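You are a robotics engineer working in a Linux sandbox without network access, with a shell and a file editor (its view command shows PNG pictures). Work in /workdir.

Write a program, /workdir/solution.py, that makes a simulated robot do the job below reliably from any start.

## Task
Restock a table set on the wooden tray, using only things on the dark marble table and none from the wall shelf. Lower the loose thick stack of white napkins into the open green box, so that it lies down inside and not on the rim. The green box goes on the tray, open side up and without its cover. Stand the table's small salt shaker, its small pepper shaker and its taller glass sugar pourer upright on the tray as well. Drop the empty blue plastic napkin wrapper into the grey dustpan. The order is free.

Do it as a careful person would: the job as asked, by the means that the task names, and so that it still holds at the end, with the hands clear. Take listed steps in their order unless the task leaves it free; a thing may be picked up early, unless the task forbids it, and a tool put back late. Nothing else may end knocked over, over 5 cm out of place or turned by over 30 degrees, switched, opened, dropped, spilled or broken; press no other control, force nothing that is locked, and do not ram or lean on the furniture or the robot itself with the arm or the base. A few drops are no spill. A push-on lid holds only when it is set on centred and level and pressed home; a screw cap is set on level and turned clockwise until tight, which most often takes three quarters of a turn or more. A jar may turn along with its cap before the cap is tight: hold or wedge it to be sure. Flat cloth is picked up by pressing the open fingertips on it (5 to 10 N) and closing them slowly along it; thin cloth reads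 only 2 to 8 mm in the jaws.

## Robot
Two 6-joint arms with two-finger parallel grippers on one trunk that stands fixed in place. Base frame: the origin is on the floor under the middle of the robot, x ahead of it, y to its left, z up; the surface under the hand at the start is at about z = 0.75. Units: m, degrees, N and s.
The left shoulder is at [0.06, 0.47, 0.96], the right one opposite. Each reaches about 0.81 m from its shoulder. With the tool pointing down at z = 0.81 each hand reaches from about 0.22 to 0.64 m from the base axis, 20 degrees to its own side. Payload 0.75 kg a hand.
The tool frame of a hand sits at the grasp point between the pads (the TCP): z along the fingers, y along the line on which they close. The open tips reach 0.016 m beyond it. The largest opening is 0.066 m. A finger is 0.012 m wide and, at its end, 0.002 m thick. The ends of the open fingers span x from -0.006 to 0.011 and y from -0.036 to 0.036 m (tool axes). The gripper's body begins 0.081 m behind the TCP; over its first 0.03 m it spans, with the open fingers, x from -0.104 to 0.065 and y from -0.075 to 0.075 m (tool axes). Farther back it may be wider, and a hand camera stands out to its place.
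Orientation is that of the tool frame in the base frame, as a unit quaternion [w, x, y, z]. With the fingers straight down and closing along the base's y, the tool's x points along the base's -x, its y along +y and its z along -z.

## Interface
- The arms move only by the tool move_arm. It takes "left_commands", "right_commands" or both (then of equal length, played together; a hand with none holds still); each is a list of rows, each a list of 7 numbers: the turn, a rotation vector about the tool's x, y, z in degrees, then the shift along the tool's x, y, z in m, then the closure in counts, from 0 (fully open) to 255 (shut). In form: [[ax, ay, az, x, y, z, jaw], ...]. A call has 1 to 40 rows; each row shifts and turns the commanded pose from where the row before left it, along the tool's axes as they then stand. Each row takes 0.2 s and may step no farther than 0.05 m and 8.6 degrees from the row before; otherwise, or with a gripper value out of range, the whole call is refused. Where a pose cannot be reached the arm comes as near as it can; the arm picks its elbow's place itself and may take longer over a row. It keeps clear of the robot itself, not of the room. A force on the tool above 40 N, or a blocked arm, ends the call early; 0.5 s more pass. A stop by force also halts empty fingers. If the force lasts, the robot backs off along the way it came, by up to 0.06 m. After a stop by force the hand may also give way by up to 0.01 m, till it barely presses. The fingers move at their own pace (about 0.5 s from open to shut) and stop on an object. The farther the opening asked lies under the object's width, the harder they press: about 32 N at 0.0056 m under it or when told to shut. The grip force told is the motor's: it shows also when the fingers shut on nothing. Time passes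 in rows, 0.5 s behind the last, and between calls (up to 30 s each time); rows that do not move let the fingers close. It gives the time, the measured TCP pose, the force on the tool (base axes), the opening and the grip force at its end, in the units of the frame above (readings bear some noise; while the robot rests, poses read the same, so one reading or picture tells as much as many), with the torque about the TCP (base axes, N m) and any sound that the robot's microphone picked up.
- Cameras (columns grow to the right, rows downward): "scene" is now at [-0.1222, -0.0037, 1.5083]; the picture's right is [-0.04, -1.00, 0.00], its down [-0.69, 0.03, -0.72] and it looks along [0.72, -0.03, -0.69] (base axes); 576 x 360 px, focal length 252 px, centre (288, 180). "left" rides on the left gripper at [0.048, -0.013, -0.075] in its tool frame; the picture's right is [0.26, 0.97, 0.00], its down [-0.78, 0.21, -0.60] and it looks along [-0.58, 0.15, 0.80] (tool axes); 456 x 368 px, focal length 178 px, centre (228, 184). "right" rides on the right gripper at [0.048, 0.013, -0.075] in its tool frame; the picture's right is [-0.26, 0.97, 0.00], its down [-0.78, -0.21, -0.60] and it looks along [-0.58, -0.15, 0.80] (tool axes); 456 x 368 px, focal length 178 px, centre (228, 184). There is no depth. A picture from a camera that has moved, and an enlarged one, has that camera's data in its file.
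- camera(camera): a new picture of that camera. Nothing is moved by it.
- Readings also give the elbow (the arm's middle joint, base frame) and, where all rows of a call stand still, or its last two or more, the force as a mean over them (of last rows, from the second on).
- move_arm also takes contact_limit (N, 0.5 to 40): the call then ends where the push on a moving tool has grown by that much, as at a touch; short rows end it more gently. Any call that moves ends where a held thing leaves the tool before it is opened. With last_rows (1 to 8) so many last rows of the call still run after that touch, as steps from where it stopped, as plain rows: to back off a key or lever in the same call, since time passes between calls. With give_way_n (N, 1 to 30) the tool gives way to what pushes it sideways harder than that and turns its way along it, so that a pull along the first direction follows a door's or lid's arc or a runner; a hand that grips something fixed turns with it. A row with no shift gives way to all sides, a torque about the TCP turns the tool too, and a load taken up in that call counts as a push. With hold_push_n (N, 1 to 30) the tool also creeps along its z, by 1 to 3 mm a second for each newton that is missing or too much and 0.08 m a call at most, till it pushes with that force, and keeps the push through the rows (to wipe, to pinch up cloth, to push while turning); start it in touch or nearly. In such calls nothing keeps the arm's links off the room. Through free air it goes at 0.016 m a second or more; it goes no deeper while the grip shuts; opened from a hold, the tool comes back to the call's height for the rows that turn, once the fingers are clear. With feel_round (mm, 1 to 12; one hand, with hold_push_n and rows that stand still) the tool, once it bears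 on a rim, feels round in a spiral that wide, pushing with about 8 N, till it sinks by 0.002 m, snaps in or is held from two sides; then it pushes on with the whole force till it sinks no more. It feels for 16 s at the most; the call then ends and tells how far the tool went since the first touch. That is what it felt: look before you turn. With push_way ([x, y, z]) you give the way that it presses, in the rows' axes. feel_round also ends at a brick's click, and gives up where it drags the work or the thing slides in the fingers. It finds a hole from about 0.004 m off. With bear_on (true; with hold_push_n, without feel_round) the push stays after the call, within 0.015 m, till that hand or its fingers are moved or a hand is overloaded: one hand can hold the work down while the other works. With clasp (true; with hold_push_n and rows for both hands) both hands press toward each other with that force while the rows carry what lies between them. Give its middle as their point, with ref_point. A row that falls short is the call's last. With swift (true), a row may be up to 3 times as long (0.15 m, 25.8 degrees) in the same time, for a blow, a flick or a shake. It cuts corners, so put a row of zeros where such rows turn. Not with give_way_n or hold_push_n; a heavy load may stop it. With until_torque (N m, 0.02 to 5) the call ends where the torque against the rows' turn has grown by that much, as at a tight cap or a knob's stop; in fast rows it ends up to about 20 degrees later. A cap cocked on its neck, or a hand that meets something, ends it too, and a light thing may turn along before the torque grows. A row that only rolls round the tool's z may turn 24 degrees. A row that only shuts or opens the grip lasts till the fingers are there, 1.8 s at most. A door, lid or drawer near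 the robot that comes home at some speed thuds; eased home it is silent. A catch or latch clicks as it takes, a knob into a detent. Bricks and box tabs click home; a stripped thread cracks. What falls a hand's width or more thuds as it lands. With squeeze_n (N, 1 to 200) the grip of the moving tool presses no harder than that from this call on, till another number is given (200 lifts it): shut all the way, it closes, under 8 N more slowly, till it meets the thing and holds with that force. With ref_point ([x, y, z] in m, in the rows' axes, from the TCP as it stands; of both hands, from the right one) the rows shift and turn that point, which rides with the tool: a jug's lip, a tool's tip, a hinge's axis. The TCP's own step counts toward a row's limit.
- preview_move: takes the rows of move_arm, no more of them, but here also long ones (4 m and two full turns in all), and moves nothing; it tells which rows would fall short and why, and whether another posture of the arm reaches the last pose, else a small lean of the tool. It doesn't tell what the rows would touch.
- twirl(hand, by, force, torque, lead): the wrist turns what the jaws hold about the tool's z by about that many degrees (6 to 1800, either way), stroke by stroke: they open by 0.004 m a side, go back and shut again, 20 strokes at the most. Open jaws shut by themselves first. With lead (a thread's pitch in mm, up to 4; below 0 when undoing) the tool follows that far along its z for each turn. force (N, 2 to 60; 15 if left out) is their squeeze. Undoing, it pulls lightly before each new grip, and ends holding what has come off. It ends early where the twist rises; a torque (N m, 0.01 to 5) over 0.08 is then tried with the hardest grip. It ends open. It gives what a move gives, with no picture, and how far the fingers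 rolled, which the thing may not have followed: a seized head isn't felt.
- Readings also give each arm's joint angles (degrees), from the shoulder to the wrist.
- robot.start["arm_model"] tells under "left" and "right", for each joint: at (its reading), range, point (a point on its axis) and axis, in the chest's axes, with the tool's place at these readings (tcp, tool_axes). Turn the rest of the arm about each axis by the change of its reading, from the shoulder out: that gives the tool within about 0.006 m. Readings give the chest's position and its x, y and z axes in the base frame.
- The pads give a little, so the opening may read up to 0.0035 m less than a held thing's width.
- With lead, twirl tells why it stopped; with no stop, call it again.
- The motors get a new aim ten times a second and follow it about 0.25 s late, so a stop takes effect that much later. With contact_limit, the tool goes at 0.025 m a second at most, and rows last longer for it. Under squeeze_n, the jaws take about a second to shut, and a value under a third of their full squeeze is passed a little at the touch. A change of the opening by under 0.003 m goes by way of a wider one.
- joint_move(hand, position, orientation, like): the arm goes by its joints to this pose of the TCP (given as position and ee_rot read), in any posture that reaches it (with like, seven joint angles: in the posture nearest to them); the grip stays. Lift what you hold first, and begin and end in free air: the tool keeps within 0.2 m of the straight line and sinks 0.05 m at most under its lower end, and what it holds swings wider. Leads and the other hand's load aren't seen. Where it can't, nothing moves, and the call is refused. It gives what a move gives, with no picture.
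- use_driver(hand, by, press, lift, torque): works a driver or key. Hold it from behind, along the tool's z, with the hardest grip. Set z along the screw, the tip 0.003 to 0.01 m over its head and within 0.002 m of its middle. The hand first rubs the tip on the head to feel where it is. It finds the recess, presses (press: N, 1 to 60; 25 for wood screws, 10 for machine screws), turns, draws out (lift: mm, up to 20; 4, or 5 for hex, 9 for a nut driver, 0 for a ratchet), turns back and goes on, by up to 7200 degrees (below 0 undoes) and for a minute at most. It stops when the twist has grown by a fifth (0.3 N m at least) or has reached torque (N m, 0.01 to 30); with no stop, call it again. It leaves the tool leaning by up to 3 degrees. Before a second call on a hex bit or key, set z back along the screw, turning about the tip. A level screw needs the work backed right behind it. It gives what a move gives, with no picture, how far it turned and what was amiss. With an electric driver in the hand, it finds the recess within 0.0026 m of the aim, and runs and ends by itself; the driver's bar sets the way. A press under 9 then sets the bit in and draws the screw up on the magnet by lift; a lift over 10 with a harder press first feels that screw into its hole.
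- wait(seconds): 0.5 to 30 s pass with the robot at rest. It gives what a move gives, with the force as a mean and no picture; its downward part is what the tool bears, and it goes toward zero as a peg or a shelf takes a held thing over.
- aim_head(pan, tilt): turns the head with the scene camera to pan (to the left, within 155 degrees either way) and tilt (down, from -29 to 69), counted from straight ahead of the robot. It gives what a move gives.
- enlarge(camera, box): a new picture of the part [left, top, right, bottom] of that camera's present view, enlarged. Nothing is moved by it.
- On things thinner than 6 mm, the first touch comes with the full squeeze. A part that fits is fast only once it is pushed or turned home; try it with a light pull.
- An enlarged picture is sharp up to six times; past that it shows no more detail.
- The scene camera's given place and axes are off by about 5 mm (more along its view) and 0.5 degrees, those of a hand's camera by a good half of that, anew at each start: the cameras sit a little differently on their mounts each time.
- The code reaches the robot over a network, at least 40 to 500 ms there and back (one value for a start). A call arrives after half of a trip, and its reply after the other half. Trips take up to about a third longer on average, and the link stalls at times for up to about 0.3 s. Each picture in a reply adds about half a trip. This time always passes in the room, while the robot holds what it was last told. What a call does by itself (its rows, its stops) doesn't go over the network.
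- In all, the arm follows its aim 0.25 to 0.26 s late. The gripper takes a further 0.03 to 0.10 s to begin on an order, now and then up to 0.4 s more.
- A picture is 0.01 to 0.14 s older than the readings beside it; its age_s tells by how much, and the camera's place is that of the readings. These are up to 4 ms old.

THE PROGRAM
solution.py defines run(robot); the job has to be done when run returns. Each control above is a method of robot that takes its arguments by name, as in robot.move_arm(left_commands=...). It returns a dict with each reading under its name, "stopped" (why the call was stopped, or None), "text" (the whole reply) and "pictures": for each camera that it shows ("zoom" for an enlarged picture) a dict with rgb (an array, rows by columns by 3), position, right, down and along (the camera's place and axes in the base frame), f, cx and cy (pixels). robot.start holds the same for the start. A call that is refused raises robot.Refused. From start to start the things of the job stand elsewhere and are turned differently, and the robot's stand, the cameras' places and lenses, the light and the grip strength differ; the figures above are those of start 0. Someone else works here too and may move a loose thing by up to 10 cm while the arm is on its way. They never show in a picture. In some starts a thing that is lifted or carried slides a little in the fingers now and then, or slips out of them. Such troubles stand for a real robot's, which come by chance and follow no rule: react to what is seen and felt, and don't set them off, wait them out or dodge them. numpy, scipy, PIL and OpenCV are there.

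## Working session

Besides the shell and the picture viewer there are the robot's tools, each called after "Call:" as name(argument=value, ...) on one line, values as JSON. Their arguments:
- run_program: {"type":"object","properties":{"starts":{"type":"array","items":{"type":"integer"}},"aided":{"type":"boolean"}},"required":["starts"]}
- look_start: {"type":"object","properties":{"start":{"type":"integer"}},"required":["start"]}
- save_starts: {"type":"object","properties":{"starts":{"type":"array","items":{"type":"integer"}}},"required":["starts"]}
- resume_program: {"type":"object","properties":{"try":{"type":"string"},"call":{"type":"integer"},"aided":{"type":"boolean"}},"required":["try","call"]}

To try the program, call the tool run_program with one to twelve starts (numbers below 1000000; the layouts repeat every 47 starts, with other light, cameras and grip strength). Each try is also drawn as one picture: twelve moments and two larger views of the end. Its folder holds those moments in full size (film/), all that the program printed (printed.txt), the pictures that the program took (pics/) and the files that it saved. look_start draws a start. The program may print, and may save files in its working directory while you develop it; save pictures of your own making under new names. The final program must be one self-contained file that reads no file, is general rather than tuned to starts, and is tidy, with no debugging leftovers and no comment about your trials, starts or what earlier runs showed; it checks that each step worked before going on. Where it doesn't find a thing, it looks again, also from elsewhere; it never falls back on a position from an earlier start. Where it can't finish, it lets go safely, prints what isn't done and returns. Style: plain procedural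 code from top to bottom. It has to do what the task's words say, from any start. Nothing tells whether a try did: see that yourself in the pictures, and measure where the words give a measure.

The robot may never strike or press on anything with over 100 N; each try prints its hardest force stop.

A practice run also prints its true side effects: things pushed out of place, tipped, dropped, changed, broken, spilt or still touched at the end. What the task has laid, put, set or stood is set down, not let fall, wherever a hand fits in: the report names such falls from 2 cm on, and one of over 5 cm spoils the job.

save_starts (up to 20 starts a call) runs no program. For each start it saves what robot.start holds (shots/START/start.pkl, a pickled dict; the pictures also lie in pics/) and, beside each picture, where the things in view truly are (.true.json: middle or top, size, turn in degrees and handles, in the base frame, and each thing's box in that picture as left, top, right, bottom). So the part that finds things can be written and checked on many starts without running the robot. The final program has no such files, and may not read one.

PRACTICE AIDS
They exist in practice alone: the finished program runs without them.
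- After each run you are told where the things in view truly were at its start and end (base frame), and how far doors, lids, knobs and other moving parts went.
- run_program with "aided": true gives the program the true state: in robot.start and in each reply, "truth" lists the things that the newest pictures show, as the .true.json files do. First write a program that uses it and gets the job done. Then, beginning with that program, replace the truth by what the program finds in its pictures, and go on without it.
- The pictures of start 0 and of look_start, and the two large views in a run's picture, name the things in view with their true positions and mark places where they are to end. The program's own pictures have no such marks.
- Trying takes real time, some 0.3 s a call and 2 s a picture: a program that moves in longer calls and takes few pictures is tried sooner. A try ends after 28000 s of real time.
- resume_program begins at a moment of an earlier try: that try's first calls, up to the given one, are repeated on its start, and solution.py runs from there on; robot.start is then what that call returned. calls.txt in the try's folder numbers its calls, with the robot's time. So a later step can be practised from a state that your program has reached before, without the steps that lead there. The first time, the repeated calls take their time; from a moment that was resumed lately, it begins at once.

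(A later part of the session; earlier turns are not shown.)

```bash
cd /workdir; cat dev/core.py
```

```text
"""Restock the table set: wrapper into the dustpan, napkins into the green box, box and jars on to the tray.

The head camera finds the things and maps the marble's pattern. Matching that pattern in the hands' cameras tells
where the hands truly are. Each step is looked at afterwards and, where it has not worked, is done again."""
from contextlib import suppress
from itertools import combinations, product

import cv2
import numpy as np
from scipy.ndimage import map_coordinates
from scipy.optimize import least_squares, minimize
from scipy.spatial.transform import Rotation

# ---------------------------------------------------------------- robot data
TABLE, TABLE_EDGE, FAR_LIMIT = 0.75, 0.16, 0.8
SIDE = {"left": 1, "right": -1}
MIRROR = np.diag([1.0, -1.0, 1.0])
UP = np.array([0.0, 0.0, 1.0])
SHOULDER = np.array([0.06, -0.47, 0.96])
UPPER_ARM, FOREARM, HAND, ELBOW_BEND = 0.3059, 0.30, 0.1997, np.radians(11.31)
TOOL_AHEAD = np.array([[0.0, 0, 1], [0, 1, 0], [-1, 0, 0]])
TOOL_DOWN = np.diag([-1.0, 1.0, -1.0])
FRICTION_LAG = np.radians([0.18, 0.78, 0.5, 0.15, 0.3, 0.18])
NEARLY_STRAIGHT = np.radians(64)  # the elbow's reading
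FULL_OPENING = 0.066
DECK_SHADOW = 0.224
CAMERA_AT = np.array([0.0481, -0.0128, -0.0745])
CAMERA_AXES = Rotation.from_matrix([[0.2562, 0.9666, 0.0], [-0.7756, 0.2054, -0.5968],
                                    [-0.5768, 0.1531, 0.8024]]).as_matrix()
FINGER_EDGES = np.array([[[0.0161, 0.0504, -0.02], [0.0101, 0.0372, 0.01]],
                         [[-0.0020, 0.0328, 0.0066], [-0.0153, 0.0366, -0.03]]])
# Spread of: joint zeros, sag per N m, the map's place, axes and scale, the tool's place and axes.
ERROR_SPREAD = np.r_[np.radians([2, 2, 2, 3, 2, 2.5, 0.15, 0.3, 0.6, 0.6]), 0.008, 0.008, 0.003,
                     np.radians([0.4, 0.4, 0.7]), [0.007] * 3, [0.0012] * 3, np.radians([0.4] * 3)]
LOCAL_SPREAD = np.r_[[0.001] * 3, np.radians([0.15] * 3)]
MAP_STEP, MAP_CORNER, MAP_SHAPE = 0.0015, np.array([0.08, -0.80]), (600, 1040)
NOTHING = np.zeros((0, 3))

state = {}  # the robot, the table's map and how far the job has got
arms = {}  # for each hand: its readings, its error model and the points of what it holds
things = {}  # for each thing that has been seen: the middle of its foot ("p"), its turn ("yaw") and a jar's "tilt"


# ------------------------------------------------------------------ geometry
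def rot_x(a):
    return np.array([[1, 0, 0], [0, np.cos(a), -np.sin(a)], [0, np.sin(a), np.cos(a)]])


def rot_y(a):
    return np.array([[np.cos(a), 0, np.sin(a)], [0, 1, 0], [-np.sin(a), 0, np.cos(a)]])


def rot_z(a):
    return np.array([[np.cos(a), -np.sin(a), 0], [np.sin(a), np.cos(a), 0], [0, 0, 1]])


def from_vector(v):
    return Rotation.from_rotvec(v).as_matrix()


def to_vector(R):
    return Rotation.from_matrix(R).as_rotvec()


def heading(yaw):
    return np.array([np.cos(yaw), np.sin(yaw), 0.0])


def wrap(angle, period=2 * np.pi):
    return (angle + period / 2) % period - period / 2


def pointing(yaw, lean=0.0):
    """Tool axes with the fingers down, leaning toward the heading `yaw` and closing across it."""
    return rot_z(yaw) @ rot_y(-lean) @ TOOL_DOWN


def forward(hand, q):
    """Tool pose, joint axes and joint places for six joint angles."""
    waist = rot_z(q[0])
    fore = waist @ rot_y(q[1] + q[2] - np.pi / 2)
    rolled = fore @ rot_x(q[3])
    R = rolled @ rot_y(q[4]) @ rot_x(q[5]) @ TOOL_AHEAD
    elbow = SHOULDER + waist @ rot_y(q[1] + ELBOW_BEND) @ UP * UPPER_ARM
    wrist = elbow + fore[:, 0] * FOREARM
    p = wrist + R[:, 2] * HAND
    axes = np.array([UP, waist[:, 1], waist[:, 1], fore[:, 0], rolled[:, 1], R[:, 2]])
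    places = np.array([SHOULDER, SHOULDER, elbow, wrist, wrist, wrist])
    if hand == "left":
        return MIRROR @ p, MIRROR @ R @ MIRROR, -axes @ MIRROR, places @ MIRROR
    return p, R, axes, places


def inverse(hand, p, R):
    """Joint angles, elbow up, that come nearest to a tool pose."""
    if hand == "left":
        p, R = MIRROR @ p, MIRROR @ R @ MIRROR
    w = p - HAND * R[:, 2] - SHOULDER
    d = np.linalg.norm(w)
    a = np.arccos(np.clip((UPPER_ARM**2 + d * d - FOREARM**2) / (2 * UPPER_ARM * d), -1, 1))
    b = np.arccos(np.clip((UPPER_ARM**2 + FOREARM**2 - d * d) / (2 * UPPER_ARM * FOREARM), -1, 1))
    q = [np.arctan2(w[1], w[0]), np.arctan2(np.hypot(w[0], w[1]), w[2]) - a - ELBOW_BEND, np.pi - b + ELBOW_BEND]
    M = (rot_z(q[0]) @ rot_y(q[1] + q[2] - np.pi / 2)).T @ R @ TOOL_AHEAD.T
    return np.array(q + [np.arctan2(M[1, 0], -M[2, 0]), np.arccos(np.clip(M[0, 0], -1, 1)),
                         np.arctan2(M[0, 1], M[0, 2])])


# ------------------------------------------------- where the hands truly are
def error_basis(hand, q):
    """How each entry of ERROR_SPREAD shifts and turns the tool in this posture."""
    p, R, axes, places = forward(hand, q)
    J = np.vstack([np.cross(axes, p - places).T, axes.T])
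    middles = np.array([places[1] + places[2], places[2] + places[4], places[4] + p]) / 2
    weights = np.array([8.0, 7.0, 9.0])
    torque = [np.cross(UP, middles[k:] - places[j]) @ axes[j] @ weights[k:]
              for j, k in ((1, 0), (2, 1), (3, 2), (4, 2))]
    zero = np.zeros((3, 3))
    lever = p - [0.4, 0, TABLE]
    swing = np.cross(np.eye(3), lever * UP).T + np.outer(np.cross(UP, lever), UP)
    on_map = np.block([[np.eye(3), swing, np.diag(lever)], [zero, np.eye(3), zero]])
    return np.hstack([J, J[:, 1:5] * torque, on_map, np.block([[R, zero], [zero, R]])]) * ERROR_SPREAD


def error_kernel(q, basis, sightings):
    """The covariance between the tool's error in a posture and its errors in the measured ones."""
    return np.hstack([basis @ other.T + np.diag(LOCAL_SPREAD**2) * np.exp(-np.sum((q - at) ** 2 * [8, 8, 8, 2, 2, 1]))
                      for at, other, _, _ in sightings])


def learn_error(hand, q, error, spread):
    """Add a measured gap between the read and the true tool pose to the arm's error model."""
    arm = arms[hand]
    seen = arm["sightings"] = arm["sightings"][-39:] + [(q, error_basis(hand, q), error, spread)]
    K = np.vstack([error_kernel(at, basis, seen) for at, basis, _, _ in seen])
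    K += np.diag(np.concatenate([s[3] for s in seen]) ** 2)
    arm["weights"] = np.linalg.solve(K, np.concatenate([s[2] for s in seen]))


def pose_error(hand, q):
    """The shift and turn from the read to the true tool pose in a posture."""
    arm = arms[hand]
    if not arm["sightings"]:
        return np.zeros(6)
    return error_kernel(q, error_basis(hand, q), arm["sightings"]) @ arm["weights"]


def pose_at(hand, q):
    p, R = forward(hand, q)[:2]
    error = pose_error(hand, q)
    return p + error[:3], from_vector(error[3:]) @ R


def tool_pose(hand):
    return pose_at(hand, arms[hand]["q"])


def joints_for(hand, p, R):
    """The joint readings at which the tool truly has a pose."""
    q = inverse(hand, p, R)
    for _ in range(3):
        error = pose_error(hand, q)
        q = inverse(hand, p - error[:3], from_vector(-error[3:]) @ R)
    return q


# -------------------------------------------------------------------- moving
def note(reply):
    """Keep the readings of a reply."""
    devnote(reply)  # DEV
    for hand, arm in arms.items():
        w, x, y, z = reply[hand + "_ee_rot"]
        arm["q"] = inverse(hand, np.array(reply[hand + "_position"]), Rotation.from_quat([x, y, z, w]).as_matrix())
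        arm["force"] = np.array(reply.get(hand + "_mean force", reply[hand + "_contact_force"]))
        arm["opening"] = reply[hand + "_opening"]
        arm["grip"] = reply[hand + "_grasp_force"]  # DEV
        arm["turned over"] = reply[hand + "_joint angles"][5] < 0
    return reply["stopped"]


def jaw_counts(opening):
    return int(np.clip(round(255 * (1 - opening / FULL_OPENING)), 0, 255))


def rows_between(a, b, jaw):
    """Rows that take the commanded pose from a to b within the limits of a row."""
    turn = to_vector(a[1].T @ b[1])
    n = int(max(np.linalg.norm(b[0] - a[0]) / 0.049, np.degrees(np.linalg.norm(turn)) / 8.5)) + 1
    return [np.degrees(turn / n).tolist() + ((a[1] @ from_vector(turn * i / n)).T @ (b[0] - a[0]) / n).tolist() + [jaw]
            for i in range(n)]


def play(hand, poses, opening):
    """Go through a list of true tool poses, leading each joint by its friction. Returns why it stopped, if it did."""
    arm = arms[hand]
    path = [joints_for(hand, p, R) for p, R in poses]
    goal = arm["jaw"] if opening is None else jaw_counts(opening)
    jaws = np.interp(np.arange(len(path)), [-1, min(len(path) - 1, 7)], [arm["jaw"], goal]).round().astype(int).tolist()
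    for first in range(0, len(path), 18):
        last, lag, rows = arm["q"], arm["lag"], []
        commanded = forward(hand, last + lag)
        for q, jaw in zip(path[first:first + 18], jaws[first:]):
            lag = np.clip(lag + 4 * (q - last), -FRICTION_LAG, FRICTION_LAG)
            aim = forward(hand, q + lag)
            rows += rows_between(commanded, aim, jaw)
            commanded, last, arm["jaw"] = aim, q, jaw
        before = arm["q"]
        stopped = note(state["robot"].move_arm(**{hand + "_commands": rows[:40]}))
        if stopped:
            arm["lag"] = np.zeros(6)
            devmove(hand, *poses[-1], stopped)  # DEV
            return stopped
        slack = np.where(np.abs(arm["q"] - before) > FRICTION_LAG, 0, last - arm["q"])
        arm["lag"] = np.clip(lag + slack, -FRICTION_LAG, FRICTION_LAG)
    devmove(hand, *poses[-1], None)  # DEV
    p, R = tool_pose(hand)
    astray = np.linalg.norm(p - poses[-1][0]) > 0.04 or np.linalg.norm(to_vector(R @ poses[-1][1].T)) > 0.25
    astray and log("STOP fell short")  # DEV
    return "fell short" if astray else None


def follow(hand, poses, opening=None):
    """Go through a list of true tool poses. Returns why it stopped, if it did.

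    A nearly straight arm reads its joints' friction as a great force. After a stop in such a posture it goes on, unless
    it is about to arrive or has been stopped at the same place before."""
    last = np.full(3, np.inf)
    for _ in range(5):
        stopped = play(hand, poses, opening)
        at = tool_pose(hand)[0]
        gaps = [np.linalg.norm(p - at) for p, _ in poses]
        doubtful = stopped and "force" in stopped and arms[hand]["q"][2] < NEARLY_STRAIGHT
        if not doubtful or gaps[-1] < 0.015 or np.linalg.norm(at - last) < 0.003:
            break
        poses, last = poses[np.argmin(gaps):], at
    return stopped


def bearing(hand, p):
    """The heading from a shoulder to a point."""
    return np.arctan2(p[1] + SIDE[hand] * SHOULDER[1], p[0] - SHOULDER[0])


def twist(hand, p, R):
    """How far the hand is rolled from facing away from its shoulder."""
    M = rot_z(-bearing(hand, p)) @ R @ TOOL_DOWN
    return np.arctan2(M[1, 0] - M[0, 1], M[0, 0] + M[1, 1])


def line(hand, start, end, step, bow=0.0, pace=0):
    """Tool poses from one to another, straight or bowed to the left, turning evenly, early (1) or late (-1)."""
    first, last = (rot_z(-bearing(hand, p)) @ R for p, R in (start, end))
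    turn = to_vector(last @ first.T)
    if abs(twist(hand, *start) - twist(hand, *end)) > np.pi:
        turn *= 1 - 2 * np.pi / np.linalg.norm(turn)
    angle = max(np.linalg.norm(turn), np.linalg.norm(to_vector(end[1] @ start[1].T))) * (1 + abs(pace))
    way = end[0] - start[0]
    n = int(max(np.linalg.norm(way) * np.hypot(1, 3 * bow) / step, angle / min(4 * step, 0.11))) + 1
    shares = np.arange(1, n + 1) / n
    arch = np.sin(np.pi * shares) / np.pi
    places = start[0] + np.outer(shares, way) + np.outer(np.pi * bow * arch, np.cross(UP, way))
    return [(p, rot_z(bearing(hand, p)) @ from_vector(turn * s) @ first) for s, p in zip(shares + pace * arch, places)]


def move(hand, p, R=None, step=0.03, within=None, opening=None):
    """Go straight to a true tool pose, and correct until the tool is `within` that distance of it."""
    p = np.asarray(p, float)
    R = tool_pose(hand)[1] if R is None else R
    gap = np.inf
    for _ in range(5):
        stopped = follow(hand, line(hand, tool_pose(hand), (p, R), step), opening)
        at, axes = tool_pose(hand)
        before, gap = gap, max(np.linalg.norm(at - p), np.linalg.norm(to_vector(axes @ R.T)) / 10)
        if stopped or within is None or gap < within or gap > max(0.7 * before, 0.008):
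            break
    return stopped


def shift(hand, by, **options):
    return move(hand, tool_pose(hand)[0] + by, **options)


def set_jaws(hand, opening, rows=2, **options):
    """Change the opening, evenly over some rows, with the arm standing still."""
    arm = arms[hand]
    counts = np.linspace(arm["jaw"], jaw_counts(opening), rows + 1)[1:]
    arm["jaw"] = jaw_counts(opening)
    commands = [[0, 0, 0, 0, 0, 0, int(c)] for c in [*counts, arm["jaw"], arm["jaw"]]]
    stopped = note(state["robot"].move_arm(**{hand + "_commands": commands}, **options))
    devmove(hand, None, None, stopped)  # DEV
    return stopped


# ------------------------------------------------------------------- cameras
def camera_axes(view):
    return np.array([view["right"], view["down"], view["along"]], float)


def placed(view, position, axes):
    return dict(view, position=position, right=axes[0], down=axes[1], along=axes[2])


def nudged(view, by):
    return placed(view, view["position"] + by[:3], camera_axes(view) @ from_vector(by[3:]).T)


def project(view, points):
    d = (np.asarray(points, float) - view["position"]) @ camera_axes(view).T
    return np.array([view["cx"], view["cy"]]) + view["f"] * d[..., :2] / np.maximum(d[..., 2:], 1e-3)


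def cast(view, pixels, z):
    """Where the rays through some pixels meet the level z."""
    flat = (np.asarray(pixels, float) - [view["cx"], view["cy"]]) / view["f"]
    rays = np.concatenate([flat, np.ones_like(flat[..., :1])], -1) @ camera_axes(view)
    return view["position"] + rays * ((z - view["position"][2]) / rays[..., 2])[..., None]


def sample(image, pixels):
    return map_coordinates(image, [pixels[..., 1] - 0.5, pixels[..., 0] - 0.5], order=1, mode="nearest")


def picture(camera):
    return devnote(state["robot"].camera(camera=camera))["pictures"][camera]


def enlarged(box):
    """A sharp picture of a part of the head camera's view."""
    return devnote(state["robot"].enlarge(camera="scene", box=[int(b) for b in box]))["pictures"]["zoom"]


def from_head(view):
    """A head-camera picture with the camera's height put right and the robot's own deck marked as hidden."""
    view = dict(view, position=np.array(view["position"]) - UP * state.get("head error", 0))
    height, width = view["rgb"].shape[:2]
    row = project(view, [DECK_SHADOW, 0, TABLE])[1]
    return dict(view, hidden=np.broadcast_to(np.arange(height)[:, None] > row, (height, width)))


def table_view():
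    """A sharp head-camera picture of the work area, put together from six enlarged ones."""
    wide = picture("scene")
    state["wide"] = wide
    height, width = wide["rgb"].shape[:2]
    corners = project(wide, [[x, y, TABLE] for x in (0.17, 0.88) for y in (-0.6, 0.68)])
    left, bottom = max(corners[:, 0].min(), 0), min(corners[:, 1].max(), height)
    w = int(np.ceil((min(corners[:, 0].max(), width) - left) / 24)) * 8
    h = w * 5 // 8
    left, top = min(int(left), width - 3 * w), max(int(bottom) - 2 * h, 0)
    tiles = [[enlarged([left + i * w, top + j * h, left + (i + 1) * w, top + (j + 1) * h]) for i in range(3)]
             for j in range(2)]
    return dict(tiles[0][0], rgb=np.vstack([np.hstack([tile["rgb"] for tile in row]) for row in tiles]))


def close_view(point, radius=0.13):
    """An enlarged head-camera picture around a point."""
    wide = state["wide"]
    height, width = wide["rgb"].shape[:2]
    h = max(30, int(radius * wide["f"] / np.linalg.norm(point - wide["position"]) / 5) * 5)
    w = h * 8 // 5
    u, v = np.clip(project(wide, point), [w, h], [width - w, height - h]).astype(int)
    return from_head(enlarged([u - w, v - h, u + w, v + h]))


def map_points(cells, z=TABLE):
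    xy = MAP_CORNER + MAP_STEP * np.asarray(cells, float)
    return np.concatenate([xy, np.full_like(xy[..., :1], z)], -1)


def top_down(view, image, z=TABLE):
    """A picture redrawn on the table's map, as if all in it lay at the level z."""
    pixels = project(view, map_points(np.moveaxis(np.indices(MAP_SHAPE), 0, -1), z))
    pixels = np.clip(pixels - 0.5, -9, 9999).astype(np.float32)
    return cv2.remap(image, pixels[..., 0], pixels[..., 1], cv2.INTER_LINEAR)


def marble_colour(view):
    """The marble's colour in a picture of the whole work area, judged from that area's darker part."""
    pixels = project(view, np.mgrid[0.25:0.65:100j, -0.6:0.35:240j, TABLE:TABLE:1j].reshape(3, -1).T)
    smooth = cv2.GaussianBlur(view["rgb"].astype(np.float32), (0, 0), 2)
    rgb = np.transpose([sample(smooth[..., k], pixels) for k in range(3)])
    return 1.16 * np.median(rgb[rgb.max(1) < np.percentile(rgb.max(1), 40)], axis=0)


def marble_pattern(view, hidden=None, reach=2.0):
    """The fine pattern of the bare table top on the map, where it could be seen, and its usual colour."""
    rgb = view["rgb"].astype(np.float32)
    flat = top_down(view, rgb if hidden is None else rgb * ~hidden[..., None])
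    smooth = cv2.GaussianBlur(flat, (0, 0), 2)
    grey = smooth.mean(2)
    depth = (map_points(np.moveaxis(np.indices(MAP_SHAPE), 0, -1)) - view["position"]) @ view["along"]
    bare = (grey > 8) & (depth < reach)
    sure = bare & state.get("bare", False)
    usual = np.median(smooth[sure], axis=0) if sure.any() else state["table colour"]
    ratio = smooth / usual
    bare &= (ratio.min(2) > 0.5) & (ratio.max(2) < 1.8) & (np.ptp(ratio, axis=2) < 0.2 * ratio.mean(2))
    bare = cv2.erode(bare.astype(np.float32), np.ones((7, 7)))

    def blur(values, sigma):
        return cv2.GaussianBlur(values * bare, (0, 0), sigma) / (cv2.GaussianBlur(bare, (0, 0), sigma) + 1e-4)

    level = np.log(flat.mean(2) + 5)
    fine = (blur(level, 1.1) - blur(level, 5)) * bare
    return np.clip(fine / (np.sqrt(blur(fine**2, 10)) + 0.006), -2.5, 2.5), bare, usual


def match_marble(view, hidden, search):
    """Correct a hand camera's pose so that the marble it sees matches the head camera's map."""
    for radius, half in ((search, 22), (6, 16), (3, 16)):
        pattern, bare, _ = marble_pattern(view, hidden, 0.45)
        cover = cv2.blur(bare, (2 * half, 2 * half))
        m = half + radius
        seen, mapped = [], []
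        for i, j in np.argwhere(cover[m:-m:12, m:-m:12] > 0.6) * 12 + m:
            score = cv2.matchTemplate(state["marble"][i - m:i + m, j - m:j + m],
                                      pattern[i - half:i + half, j - half:j + half], cv2.TM_CCORR)
            a, b = np.unravel_index(score.argmax(), score.shape)
            if score[a, b] > 0.6 * half**2 * cover[i, j] and 0 < min(a, b) and max(a, b) < 2 * radius:
                peak = [(s[2] - s[0]) / (2 * (2 * s[1] - s[0] - s[2]) + 1e-9)
                        for s in (score[a - 1:a + 2, b], score[a, b - 1:b + 2])]
                seen.append([i - 0.5, j - 0.5])
                mapped.append(np.add(seen[-1], peak) + [a - radius, b - radius])
        if len(seen) < 25:
            return None
        seen, mapped = np.array(seen), np.array(mapped)
        agree = cv2.findHomography(seen, mapped, cv2.RANSAC, 2.0 if radius == search else 1.0, maxIters=5000)[1]
        if agree is None or agree.sum() < 20:
            return None
        agree = agree.ravel() > 0
        pixels, points = project(view, map_points(seen[agree])), map_points(mapped[agree])
        fit = least_squares(lambda x: np.r_[(cast(nudged(view, x), pixels, TABLE) - points)[:, :2].ravel() / 0.001,
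                                            x[:3] / 0.02, x[3:] / 0.07], np.zeros(6), loss="soft_l1")
        view = nudged(view, fit.x)
    if agree.sum() < max(35, 0.45 * len(agree)):
        return None
    return dict(view, spread=2 * np.sqrt(np.diag(np.linalg.inv(fit.jac.T @ fit.jac))))


def nominal_mount(hand):
    """A hand camera's place and axes in the tool frame."""
    if hand == "left":
        return CAMERA_AT, CAMERA_AXES
    return MIRROR @ CAMERA_AT, np.diag([-1.0, 1, 1]) @ CAMERA_AXES @ MIRROR


def find_mount(hand, views):
    """Find how the camera sits on the hand from the outline of the open fingers."""
    camera = placed(views[0], *nominal_mount(hand))
    greys = [view["rgb"].mean(2) for view in views]
    edges = np.concatenate([FINGER_EDGES, FINGER_EDGES @ MIRROR])
    middles = np.repeat([[0.004, 0.04, -0.01], [0.004, -0.04, -0.01]], 2, axis=0)
    points = edges[:, :1] + (edges[:, 1:] - edges[:, :1]) * np.linspace(0, 1, 25)[:, None]
    along = np.diff(project(camera, edges), axis=1)[:, 0]
    out = along[:, ::-1] * [1, -1] / np.linalg.norm(along, axis=1, keepdims=True)
    out *= np.sign(np.sum((project(camera, edges.mean(1)) - project(camera, middles)) * out, 1, keepdims=True))

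    def contrast(offsets, width):
        pixels = project(camera, points - offsets[..., None, None, :])
        steps = [1 - (sample(g, pixels - width * out[:, None]) + 5) / (sample(g, pixels + width * out[:, None]) + 5)
                 for g in greys]
        return np.clip(steps, -0.1, 0.55).mean(axis=(0, -1, -2))

    grid = np.stack(np.meshgrid(*[np.arange(-0.009, 0.0091, 0.001)] * 3), -1).reshape(-1, 3)
    best = grid[contrast(grid, 1.5).argmax()]
    simplex = best + np.r_[np.zeros((1, 3)), 0.0005 * np.eye(3)]
    best = minimize(lambda x: -contrast(x, 0.8), best, method="Nelder-Mead",
                    options={"initial_simplex": simplex, "xatol": 2e-5}).x
    arms[hand]["camera_at"] = camera["position"] + best
    log("mount", hand, best * 1000, contrast(best, 0.8))  # DEV


def finger_mask(hand, view):
    """The part of a hand camera's picture that the fingers may cover."""
    camera = placed(view, arms[hand]["camera_at"], nominal_mount(hand)[1])
    outline = np.array([[x, y, z] for xs, ys, z in (((-0.003, 0.011), (-0.001, 0.003), 0.017),
                                                    ((-0.020, 0.018), (0.002, 0.024), -0.035),
                                                    ((-0.022, 0.029), (0.002, 0.028), -0.052))
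                        for x in xs for y in ys]) + [0, arms[hand]["opening"] / 2, 0]
    mask = np.zeros(view["rgb"].shape[:2], np.uint8)
    for finger in (outline, outline @ MIRROR):
        pixels = np.clip(project(camera, finger), -3000, 3000).astype(np.int32)
        cv2.fillConvexPoly(mask, cv2.convexHull(pixels), 1)
    return cv2.dilate(mask, np.ones((5, 5))) > 0


def locate(hand, view):
    """Give a hand camera's picture its true pose, and learn from it where the hand is."""
    arm = arms[hand]
    at, axes = nominal_mount(hand)
    R = Rotation.from_matrix(camera_axes(view).T @ axes).as_matrix()
    p = view["position"] - R @ at
    q = inverse(hand, p, R)
    hidden = finger_mask(hand, view)

    def on_tool():
        true_p, true_R = pose_at(hand, q)
        return placed(view, true_p + true_R @ arm["camera_at"], axes @ true_R.T)

    found = match_marble(on_tool(), hidden, 14 if len(arm["sightings"]) > 1 else 36)
    if found is not None:
        true_R = camera_axes(found).T @ axes
        error = np.r_[found["position"] - true_R @ arm["camera_at"] - p, to_vector(true_R @ R.T)]
        surprise = error - pose_error(hand, q)
        log("locate", hand, "surprise", (surprise[:3] * 1000).round(1), np.degrees(surprise[3:]).round(1), "sd", (found["spread"][:3] * 1000).round(1))  # DEV
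        if len(arm["sightings"]) < 3 or np.linalg.norm(surprise[:3]) < 0.012:
            learn_error(hand, q, error, np.hypot(found["spread"], LOCAL_SPREAD * 0.4))
    else:  # DEV
        log("locate", hand, "no match")  # DEV
    return dict(on_tool(), hidden=hidden, table=marble_pattern(on_tool(), hidden, 0.6)[2])


def hand_view(hand):
    return locate(hand, picture(hand))


def begin(robot):
    """Start with nothing known but the robot's first readings."""
    state.clear()
    things.clear()
    state.update({"robot": robot, "set down": set()})
    for hand in SIDE:
        arms[hand] = {"jaw": 0, "lag": np.zeros(6), "sightings": [], "load": NOTHING,
                      "camera_at": nominal_mount(hand)[0]}
    note(robot.start)
```

```bash
cd /workdir; cat dev/plan.py
```

```text
# ------------------------------------------------------------------ planning
TRAY_FLOOR = TABLE + 0.009
# What each thing takes up: middle (x, y), half length, half width, rounding and height, in its own axes.
SOLIDS = {
    "deck": [(0, 0, 0.18, 0.7, 0, 0.085)],
    "stack": [(0, 0, 0.052, 0.052, 0, 0.034)],
    "box": [(0, 0, 0.058, 0.058, 0, 0.06)],
    "cream box": [(0, 0, 0.06, 0.06, 0, 0.07), (0, 0, 0.02, 0.02, 0.025, 0.14)],
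    "tray": [(0.122, 0, 0.008, 0.18, 0, 0.042), (-0.122, 0, 0.008, 0.18, 0, 0.042),
             (0, 0.172, 0.13, 0.008, 0, 0.062), (0, -0.172, 0.13, 0.008, 0, 0.062)],
    "dustpan": [(0, 0, 0.085, 0.123, 0, 0.05), (-0.145, 0, 0.066, 0.014, 0, 0.064)],
    "wrapper": [(0, 0, 0.08, 0.09, 0, 0.042)],
    "pourer": [(0, 0, 0, 0, 0.034, 0.135)],
    "salt": [(0, 0, 0, 0, 0.021, 0.088)],
    "pepper": [(0, 0, 0, 0, 0.021, 0.088)],
}
FALLEN_SOLIDS = {name: [(0, 0, rings[0, 1] / 2, rings[3, 0], 0, 2 * rings[4, 0])] for name, rings in JARS.items()}
# Sections of a finger along the tool's z: its two edges in x, and its thickness.
FINGER_SHAPE = ((0.016, -0.002, 0.010, 0.002), (-0.005, -0.009, 0.013, 0.011), (-0.025, -0.015, 0.016, 0.02),
                (-0.05, -0.02, 0.028, 0.028), (-0.07, -0.02, 0.028, 0.03))
GRIPPER_BODY = np.r_[np.mgrid[-0.104:0.065:8j, -0.075:0.075:7j, -0.081:-0.111:2j].reshape(3, -1).T,
                     np.mgrid[-0.04:0.04:2j, -0.04:0.04:2j, -0.14:-0.22:3j].reshape(3, -1).T]
JOINT_LIMITS = np.radians([[-170, -100, 34, -160, 15, -160], [170, 67, 160, 160, 121, 160]])
# The height at which a jar is gripped, and the squeeze under which it can still turn between the pads.
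JAR_GRIP = {"pourer": 0.121, "salt": 0.07, "pepper": 0.07}
LIGHT_SQUEEZE = {"pourer": 10, "salt": 2.5, "pepper": 2.5}
# The hand's lean and its openings for pinching the stack, and the stack's tilt as it goes into the box.
PINCH_LEAN, PINCH_TOUCH, PINCH_OPEN, STACK_TILT = np.radians(55), 0.036, 0.06, np.radians(30)


def finger_points(opening, side):
    return np.array([[x, side * (opening / 2 + y), z] for z, front, back, thick in FINGER_SHAPE
                     for x in (front, back) for y in (0, thick)])


def hand_points(opening):
    """Points all over the fingers, the gripper's body and the wrist, in the tool frame."""
    return np.r_[finger_points(opening, 1), finger_points(opening, -1), GRIPPER_BODY]


def footprint(name, p, yaw):
    """Points all over the foot of a thing."""
    _, _, length, width, rounding, _ = SOLIDS[name][0]
    angles = np.arange(24) * np.pi / 12
    ways = np.c_[np.cos(angles), np.sin(angles), np.zeros(24)]
    edge = ways / np.abs(ways).max(1, keepdims=True) * [length, width, 0] + ways * rounding
    return p + np.r_[edge, edge[::3] / 2, edge[:1] * 0] @ rot_z(yaw).T


def distances(points, skip=()):
    """How far each of some points lies from the known things."""
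    least = np.full(len(points), np.inf)
    for name, thing in things.items():
        if name not in skip:
            local = (points - thing["p"]) @ rot_z(thing["yaw"])
            for x, y, length, width, rounding, height in (FALLEN_SOLIDS if thing.get("tilt") else SOLIDS)[name]:
                outside = np.abs(local[:, :2] - [x, y]) - [length, width]
                beside = np.hypot(*np.maximum(outside, 0).T) + np.minimum(outside.max(1), 0) - rounding
                least = np.minimum(least, np.maximum(beside, local[:, 2] - height))
    return least


def clearance(points, skip=()):
    return distances(points, skip).min()


def floor_under(points):
    """Some points, let down on to the tray or the table."""
    inside = False
    if "tray" in things:
        local = (points - things["tray"]["p"]) @ rot_z(things["tray"]["yaw"])
        inside = np.all(np.abs(local[..., :2]) < [0.114, 0.164], -1)
    return points * [1, 1, 0] + np.multiply.outer(np.where(inside, TRAY_FLOOR, TABLE), UP)


def strain(hand, p, R):
    """How awkward a tool pose is for the arm: near 0 when it is easy, and above 10 when it is out of reach."""
    q, roll = inverse(hand, p, R), SIDE[hand] * twist(hand, p, R)
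    q[5] = roll + wrap(q[5] - roll)
    margins = np.minimum(q - JOINT_LIMITS[0], JOINT_LIMITS[1] - q)
    if margins.min() < 0 or abs(roll) > np.radians(150):
        return 20 - margins.min()
    return 3 * np.exp(-margins.min() / 0.15) + 3 * np.exp(-margins[2] / 0.25) + 0.3 * roll**2


def cost(hand, p, R, opening, skip=(), lift=0.06):
    """How awkward and how cramped a tool pose is, with some lift from it; above 10 it won't do."""
    awkward = max(strain(hand, p, R), strain(hand, p + UP * lift, R))
    if awkward > 10:
        return awkward + 10
    return awkward + 10 * np.exp(-(clearance(p + hand_points(opening) @ R.T, skip) - 0.003) / 0.008)


def route(hand, p, R, step, lowest):
    """Tool poses up, across and down to a pose, at the least height that keeps the hand and its load clear."""
    start = at, axes = tool_pose(hand)
    points = np.r_[hand_points(arms[hand]["opening"]), arms[hand]["load"]]
    floor = max(min(at[2], p[2]), lowest)
    options = []
    for height in np.arange(floor, floor + 0.2, 0.015):
        above = (np.r_[at[:2], max(at[2], height)], axes), (np.r_[p[:2], max(p[2], height)], R)
        for pace, bow in product((0, 1, -1), (0, 0.15, -0.15, 0.3, -0.3)):
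            across = line(hand, *above, step, bow, pace)
            path = [*line(hand, start, above[0], step), above[0], *across,
                    above[1], *line(hand, above[1], (p, R), step)]
            room = clearance(np.concatenate([a + points @ b.T for a, b in across]))
            awkward = np.mean([strain(hand, *pose) > 10 for pose in across])
            if room > 0.018 and not awkward:
                return path
            options.append((max(0.018 - room, 0) + 0.02 * awkward, path))
    return min(options, key=lambda option: option[0])[1]


def quarter_turns(yaw):
    return yaw + np.arange(4) * np.pi / 2


def nearest_quarter(yaw, to):
    return to + wrap(yaw - to, np.pi / 2)


def tool_for(pose, held):
    """The tool pose that brings a held thing to a pose."""
    R = pose[1] @ held[1].T
    return pose[0] - R @ held[0], R


def in_tool(hand, pose):
    """A pose as seen from a hand's tool frame."""
    at, axes = tool_pose(hand)
    return axes.T @ (pose[0] - at), axes.T @ pose[1]


def on_tray(x, y):
    """A point of the tray's floor, given in the tray's axes."""
    tray = things["tray"]
    return np.r_[tray["p"][:2], TRAY_FLOOR] + rot_z(tray["yaw"]) @ [x, y, 0]


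def tray_spots(margin, hand, count):
    """The spots on the tray, so far from its walls, that lie nearest to a shoulder, in the tray's axes."""
    spots = np.mgrid[margin - 0.114:0.114 - margin:7j, margin - 0.164:0.164 - margin:13j].reshape(2, -1).T
    return np.array(sorted(spots, key=lambda spot: reach_to(hand, on_tray(*spot)))[:count])


def reach_to(hand, p):
    return np.hypot(p[0] - SHOULDER[0], p[1] + SIDE[hand] * SHOULDER[1])


def wall_grip(p, yaw, side, lean):
    """The tool pose that pinches the left (1) or right (-1) wall of a box whose walls run along `yaw`."""
    R = pointing(yaw, lean)
    tips = p + side * 0.0567 * R[:, 1] + UP * 0.042
    return tips - 0.016 * R[:, 2] - 0.004 * R[:, 0] + heading(yaw) * 0.008 * np.tan(lean), R


def plan_box(skip=()):
    """The cost, the hand, its grip (side, lean, heading), and the box's spot and turn on the tray."""
    box, skip = things["box"], ("box", "stack", *skip)
    places = []
    for spot in tray_spots(0.072, "left", 24):
        for turn in np.arange(24) * np.pi / 12:
            p, yaw = on_tray(*spot), things["tray"]["yaw"] + turn
            room = clearance(footprint("box", p, yaw), skip)
            if room > 0.003:
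                places.append((10 * np.exp(-(room - 0.003) / 0.007) + 10 * reach_to("left", p), spot, turn, p, yaw))
    options = []
    for hand in SIDE:
        for lean in np.radians([20, 30, 40, 50]):
            for side in (1, -1):
                pick, pick_yaw = min((cost(hand, *wall_grip(box["p"], yaw, side, lean), 0.03, skip), yaw)
                                     for yaw in quarter_turns(box["yaw"]))
                options += [(pick + cramped + cost(hand, *wall_grip(p, yaw, side, lean), 0.02, skip) + lean,
                             hand, side, lean, pick_yaw, spot, turn)
                            for cramped, spot, turn, p, yaw in places if abs(wrap(yaw - bearing(hand, p))) < 1.2]
    return min(options, key=lambda option: option[0], default=None)


def is_on_tray(name):
    return name in things and things[name]["p"][2] > TABLE + 0.005 and not things[name].get("tilt")


def jar_spots(name):
    """A jar's best spots on the tray, each with the cost of the room that it leaves for the other jars and the box."""
    waiting = [other for other in JARS if other != name and not is_on_tray(other)]
    spots = tray_spots(0.05, "right", 55)
    points = np.array([on_tray(*spot) for spot in spots])
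    reach = np.array([reach_to("right", p) for p in points])
    single = np.exp((reach - 0.66) / 0.04) + np.exp(-(distances(points, (name, "tray")) - 0.055) / 0.012)
    plan = plan_box(skip=("wrapper", name, *waiting)) if "box" in things and not is_on_tray("box") else None
    if plan:
        single += np.exp(-(np.linalg.norm(spots - plan[5], axis=1) - 0.125) / 0.012)
    close = np.exp(-(np.linalg.norm(spots[:, None] - spots, axis=2) - 0.078) / 0.012)
    sets = np.array(list(combinations(range(len(spots)), len(waiting) + 1)))
    total = single[sets].sum(1)
    for a, b in combinations(range(len(waiting) + 1), 2):
        total += 2.5 * close[sets[:, a], sets[:, b]]
    # The jar takes the farthest spot of a set, so that the hand need not reach over it later.
    costs = [total[sets[:, -1] == k].min(initial=np.inf) - total.min() for k in range(len(spots))]
    return [(2.5 * costs[k], spots[k]) for k in np.argsort(costs)[:6]]


def jar_grip(name, foot, yaw, lean):
    """The tool pose that holds an upright jar by its cap."""
    R = pointing(yaw, lean)
    return foot + UP * JAR_GRIP[name] - 0.003 * R[:, 0], R


def plan_jar(hand, name):
    """The cost, the spot on the tray, the hand's lean, and its headings for picking a jar up and setting it down."""
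    def pose_cost(foot, yaw, lean, opening):
        p, R = jar_grip(name, foot, yaw, lean)
        stretch = 4 * ramp(NEARLY_STRAIGHT - inverse(hand, p + UP * 0.06, R)[2], 0, np.radians(20))
        return stretch + max(cost(hand, p - back * R[:, 2], R, opening, (name,), lift)
                             for back, lift in ((0, 0.06), (0.07, 0)))

    def best_heading(foot, lean, opening):
        return min((pose_cost(foot, yaw, lean, opening), yaw)
                   for yaw in bearing(hand, foot) + np.radians(np.arange(-90, 91, 15)))

    spots, options = jar_spots(name), []
    for lean in np.radians(np.arange(0, 61, 10)):
        pick, pick_yaw = best_heading(things[name]["p"], lean, FULL_OPENING)
        for cramped, spot in spots:
            place, place_yaw = best_heading(on_tray(*spot), lean, 2 * JARS[name][1, 0] + 0.02)
            options.append((pick + place + cramped + 2 * lean, spot, lean, pick_yaw, place_yaw))
    return min(options, key=lambda option: option[0])


def raising(name, R):
    """Tool poses that lift a fallen jar's cap, straight up and then over its foot, as it turns in the fingers."""
    jar, rings = things[name], JARS[name]
    arc = np.array([rot_y(tilt) @ [-rings[4, 0], 0, rings[1:3, 1].mean()] for tilt in np.linspace(FALLEN, 0, 25)])
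    arc[:, 0] = np.minimum(arc[:, 0] - arc[14, 0], 0) + arc[0, 0] - rings[0, 1] / 2
    return [(p - R @ [0.004, 0, 0.006], R) for p in jar["p"] + arc @ rot_z(jar["yaw"]).T]


def plan_raising(name):
    """The cost, the hand and its axes for standing a fallen jar up."""
    jar, opening, options = things[name], 2 * JARS[name][1, 0] + 0.01, []
    for hand in SIDE:
        for yaw in (jar["yaw"], jar["yaw"] + np.pi):
            for lean in np.radians([-30, -15, 0, 15, 30, 45]):
                for slant in np.radians([-16, -8, 0, 8, 16]):
                    R = pointing(yaw) @ rot_x(slant) @ rot_y(lean)
                    costs = [cost(hand, p, R, opening, (name,), 0.04) for p, _ in raising(name, R)[::6]]
                    options.append((max(costs) + 3 * abs(lean) + 15 * abs(slant), hand, R))
    return min(options, key=lambda option: option[0])


def edge_grip(p, yaw, roll, opening):
    """The tool pose with one fingertip low on the stack's side and one over its top; `yaw` heads for its middle."""
    R = pointing(yaw, PINCH_LEAN) @ rot_z(roll)
    across = heading(yaw) * np.cos(PINCH_LEAN) + UP * np.sin(PINCH_LEAN)
    return p - heading(yaw) * 0.0485 + UP * 0.003 + across * (opening / 2 + 0.002) - R @ [0.004, 0, 0.016], R


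def stack_in_box(yaw, gap, height):
    """The stack's pose, dipping toward `yaw`, with its low end so far from the box's wall and so high up."""
    R = rot_z(yaw) @ rot_y(STACK_TILT)
    ahead = 0.0555 - gap - 0.0515 * np.cos(STACK_TILT) - 0.034 * np.sin(STACK_TILT)
    return things["box"]["p"] + heading(yaw) * ahead + UP * (height + 0.0515 * np.sin(STACK_TILT)), R


def plan_stack():
    """The cost, the hand's roll, and its headings for pinching the stack and for lowering it into the box."""
    def best_heading(yaw, pose, opening, skip):
        """Of four headings; a hand that comes from the side leaves the head camera a free view."""
        return min((cost("left", *pose(a), opening, skip, 0.075) + wrap(a + np.pi / 2) ** 2, a)
                   for a in quarter_turns(yaw))

    stack, options = things["stack"], []
    for roll in (np.pi / 2, -np.pi / 2):
        p, R = edge_grip(np.zeros(3), 0, roll, PINCH_TOUCH)
        held = (-R.T @ p, R.T)
        pick, pick_yaw = best_heading(stack["yaw"],
                                      lambda a: edge_grip(stack["p"] - heading(a) * 0.015, a, roll, PINCH_OPEN),
                                      PINCH_OPEN, ("stack",))
        place, place_yaw = best_heading(things["box"]["yaw"], lambda a: tool_for(stack_in_box(a, 0, 0.003), held),
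                                        0.04, ("stack", "box"))
        options.append((pick + place, roll, pick_yaw, place_yaw))
    return min(options)


def way_out(hand):
    """The shortest level shift that takes the pinched stack out from under and beside other things."""
    stack, (p, R) = things["stack"], tool_pose(hand)
    points = np.r_[footprint("stack", stack["p"], stack["yaw"]), p + hand_points(arms[hand]["opening"]) @ R.T]
    for length in np.arange(0, 0.12, 0.01):
        room, way = max((clearance(points + length * heading(a), ("stack",)), a) for a in np.arange(16) * np.pi / 8)
        if room > 0.012:
            return length * heading(way)
    return np.zeros(3)
```

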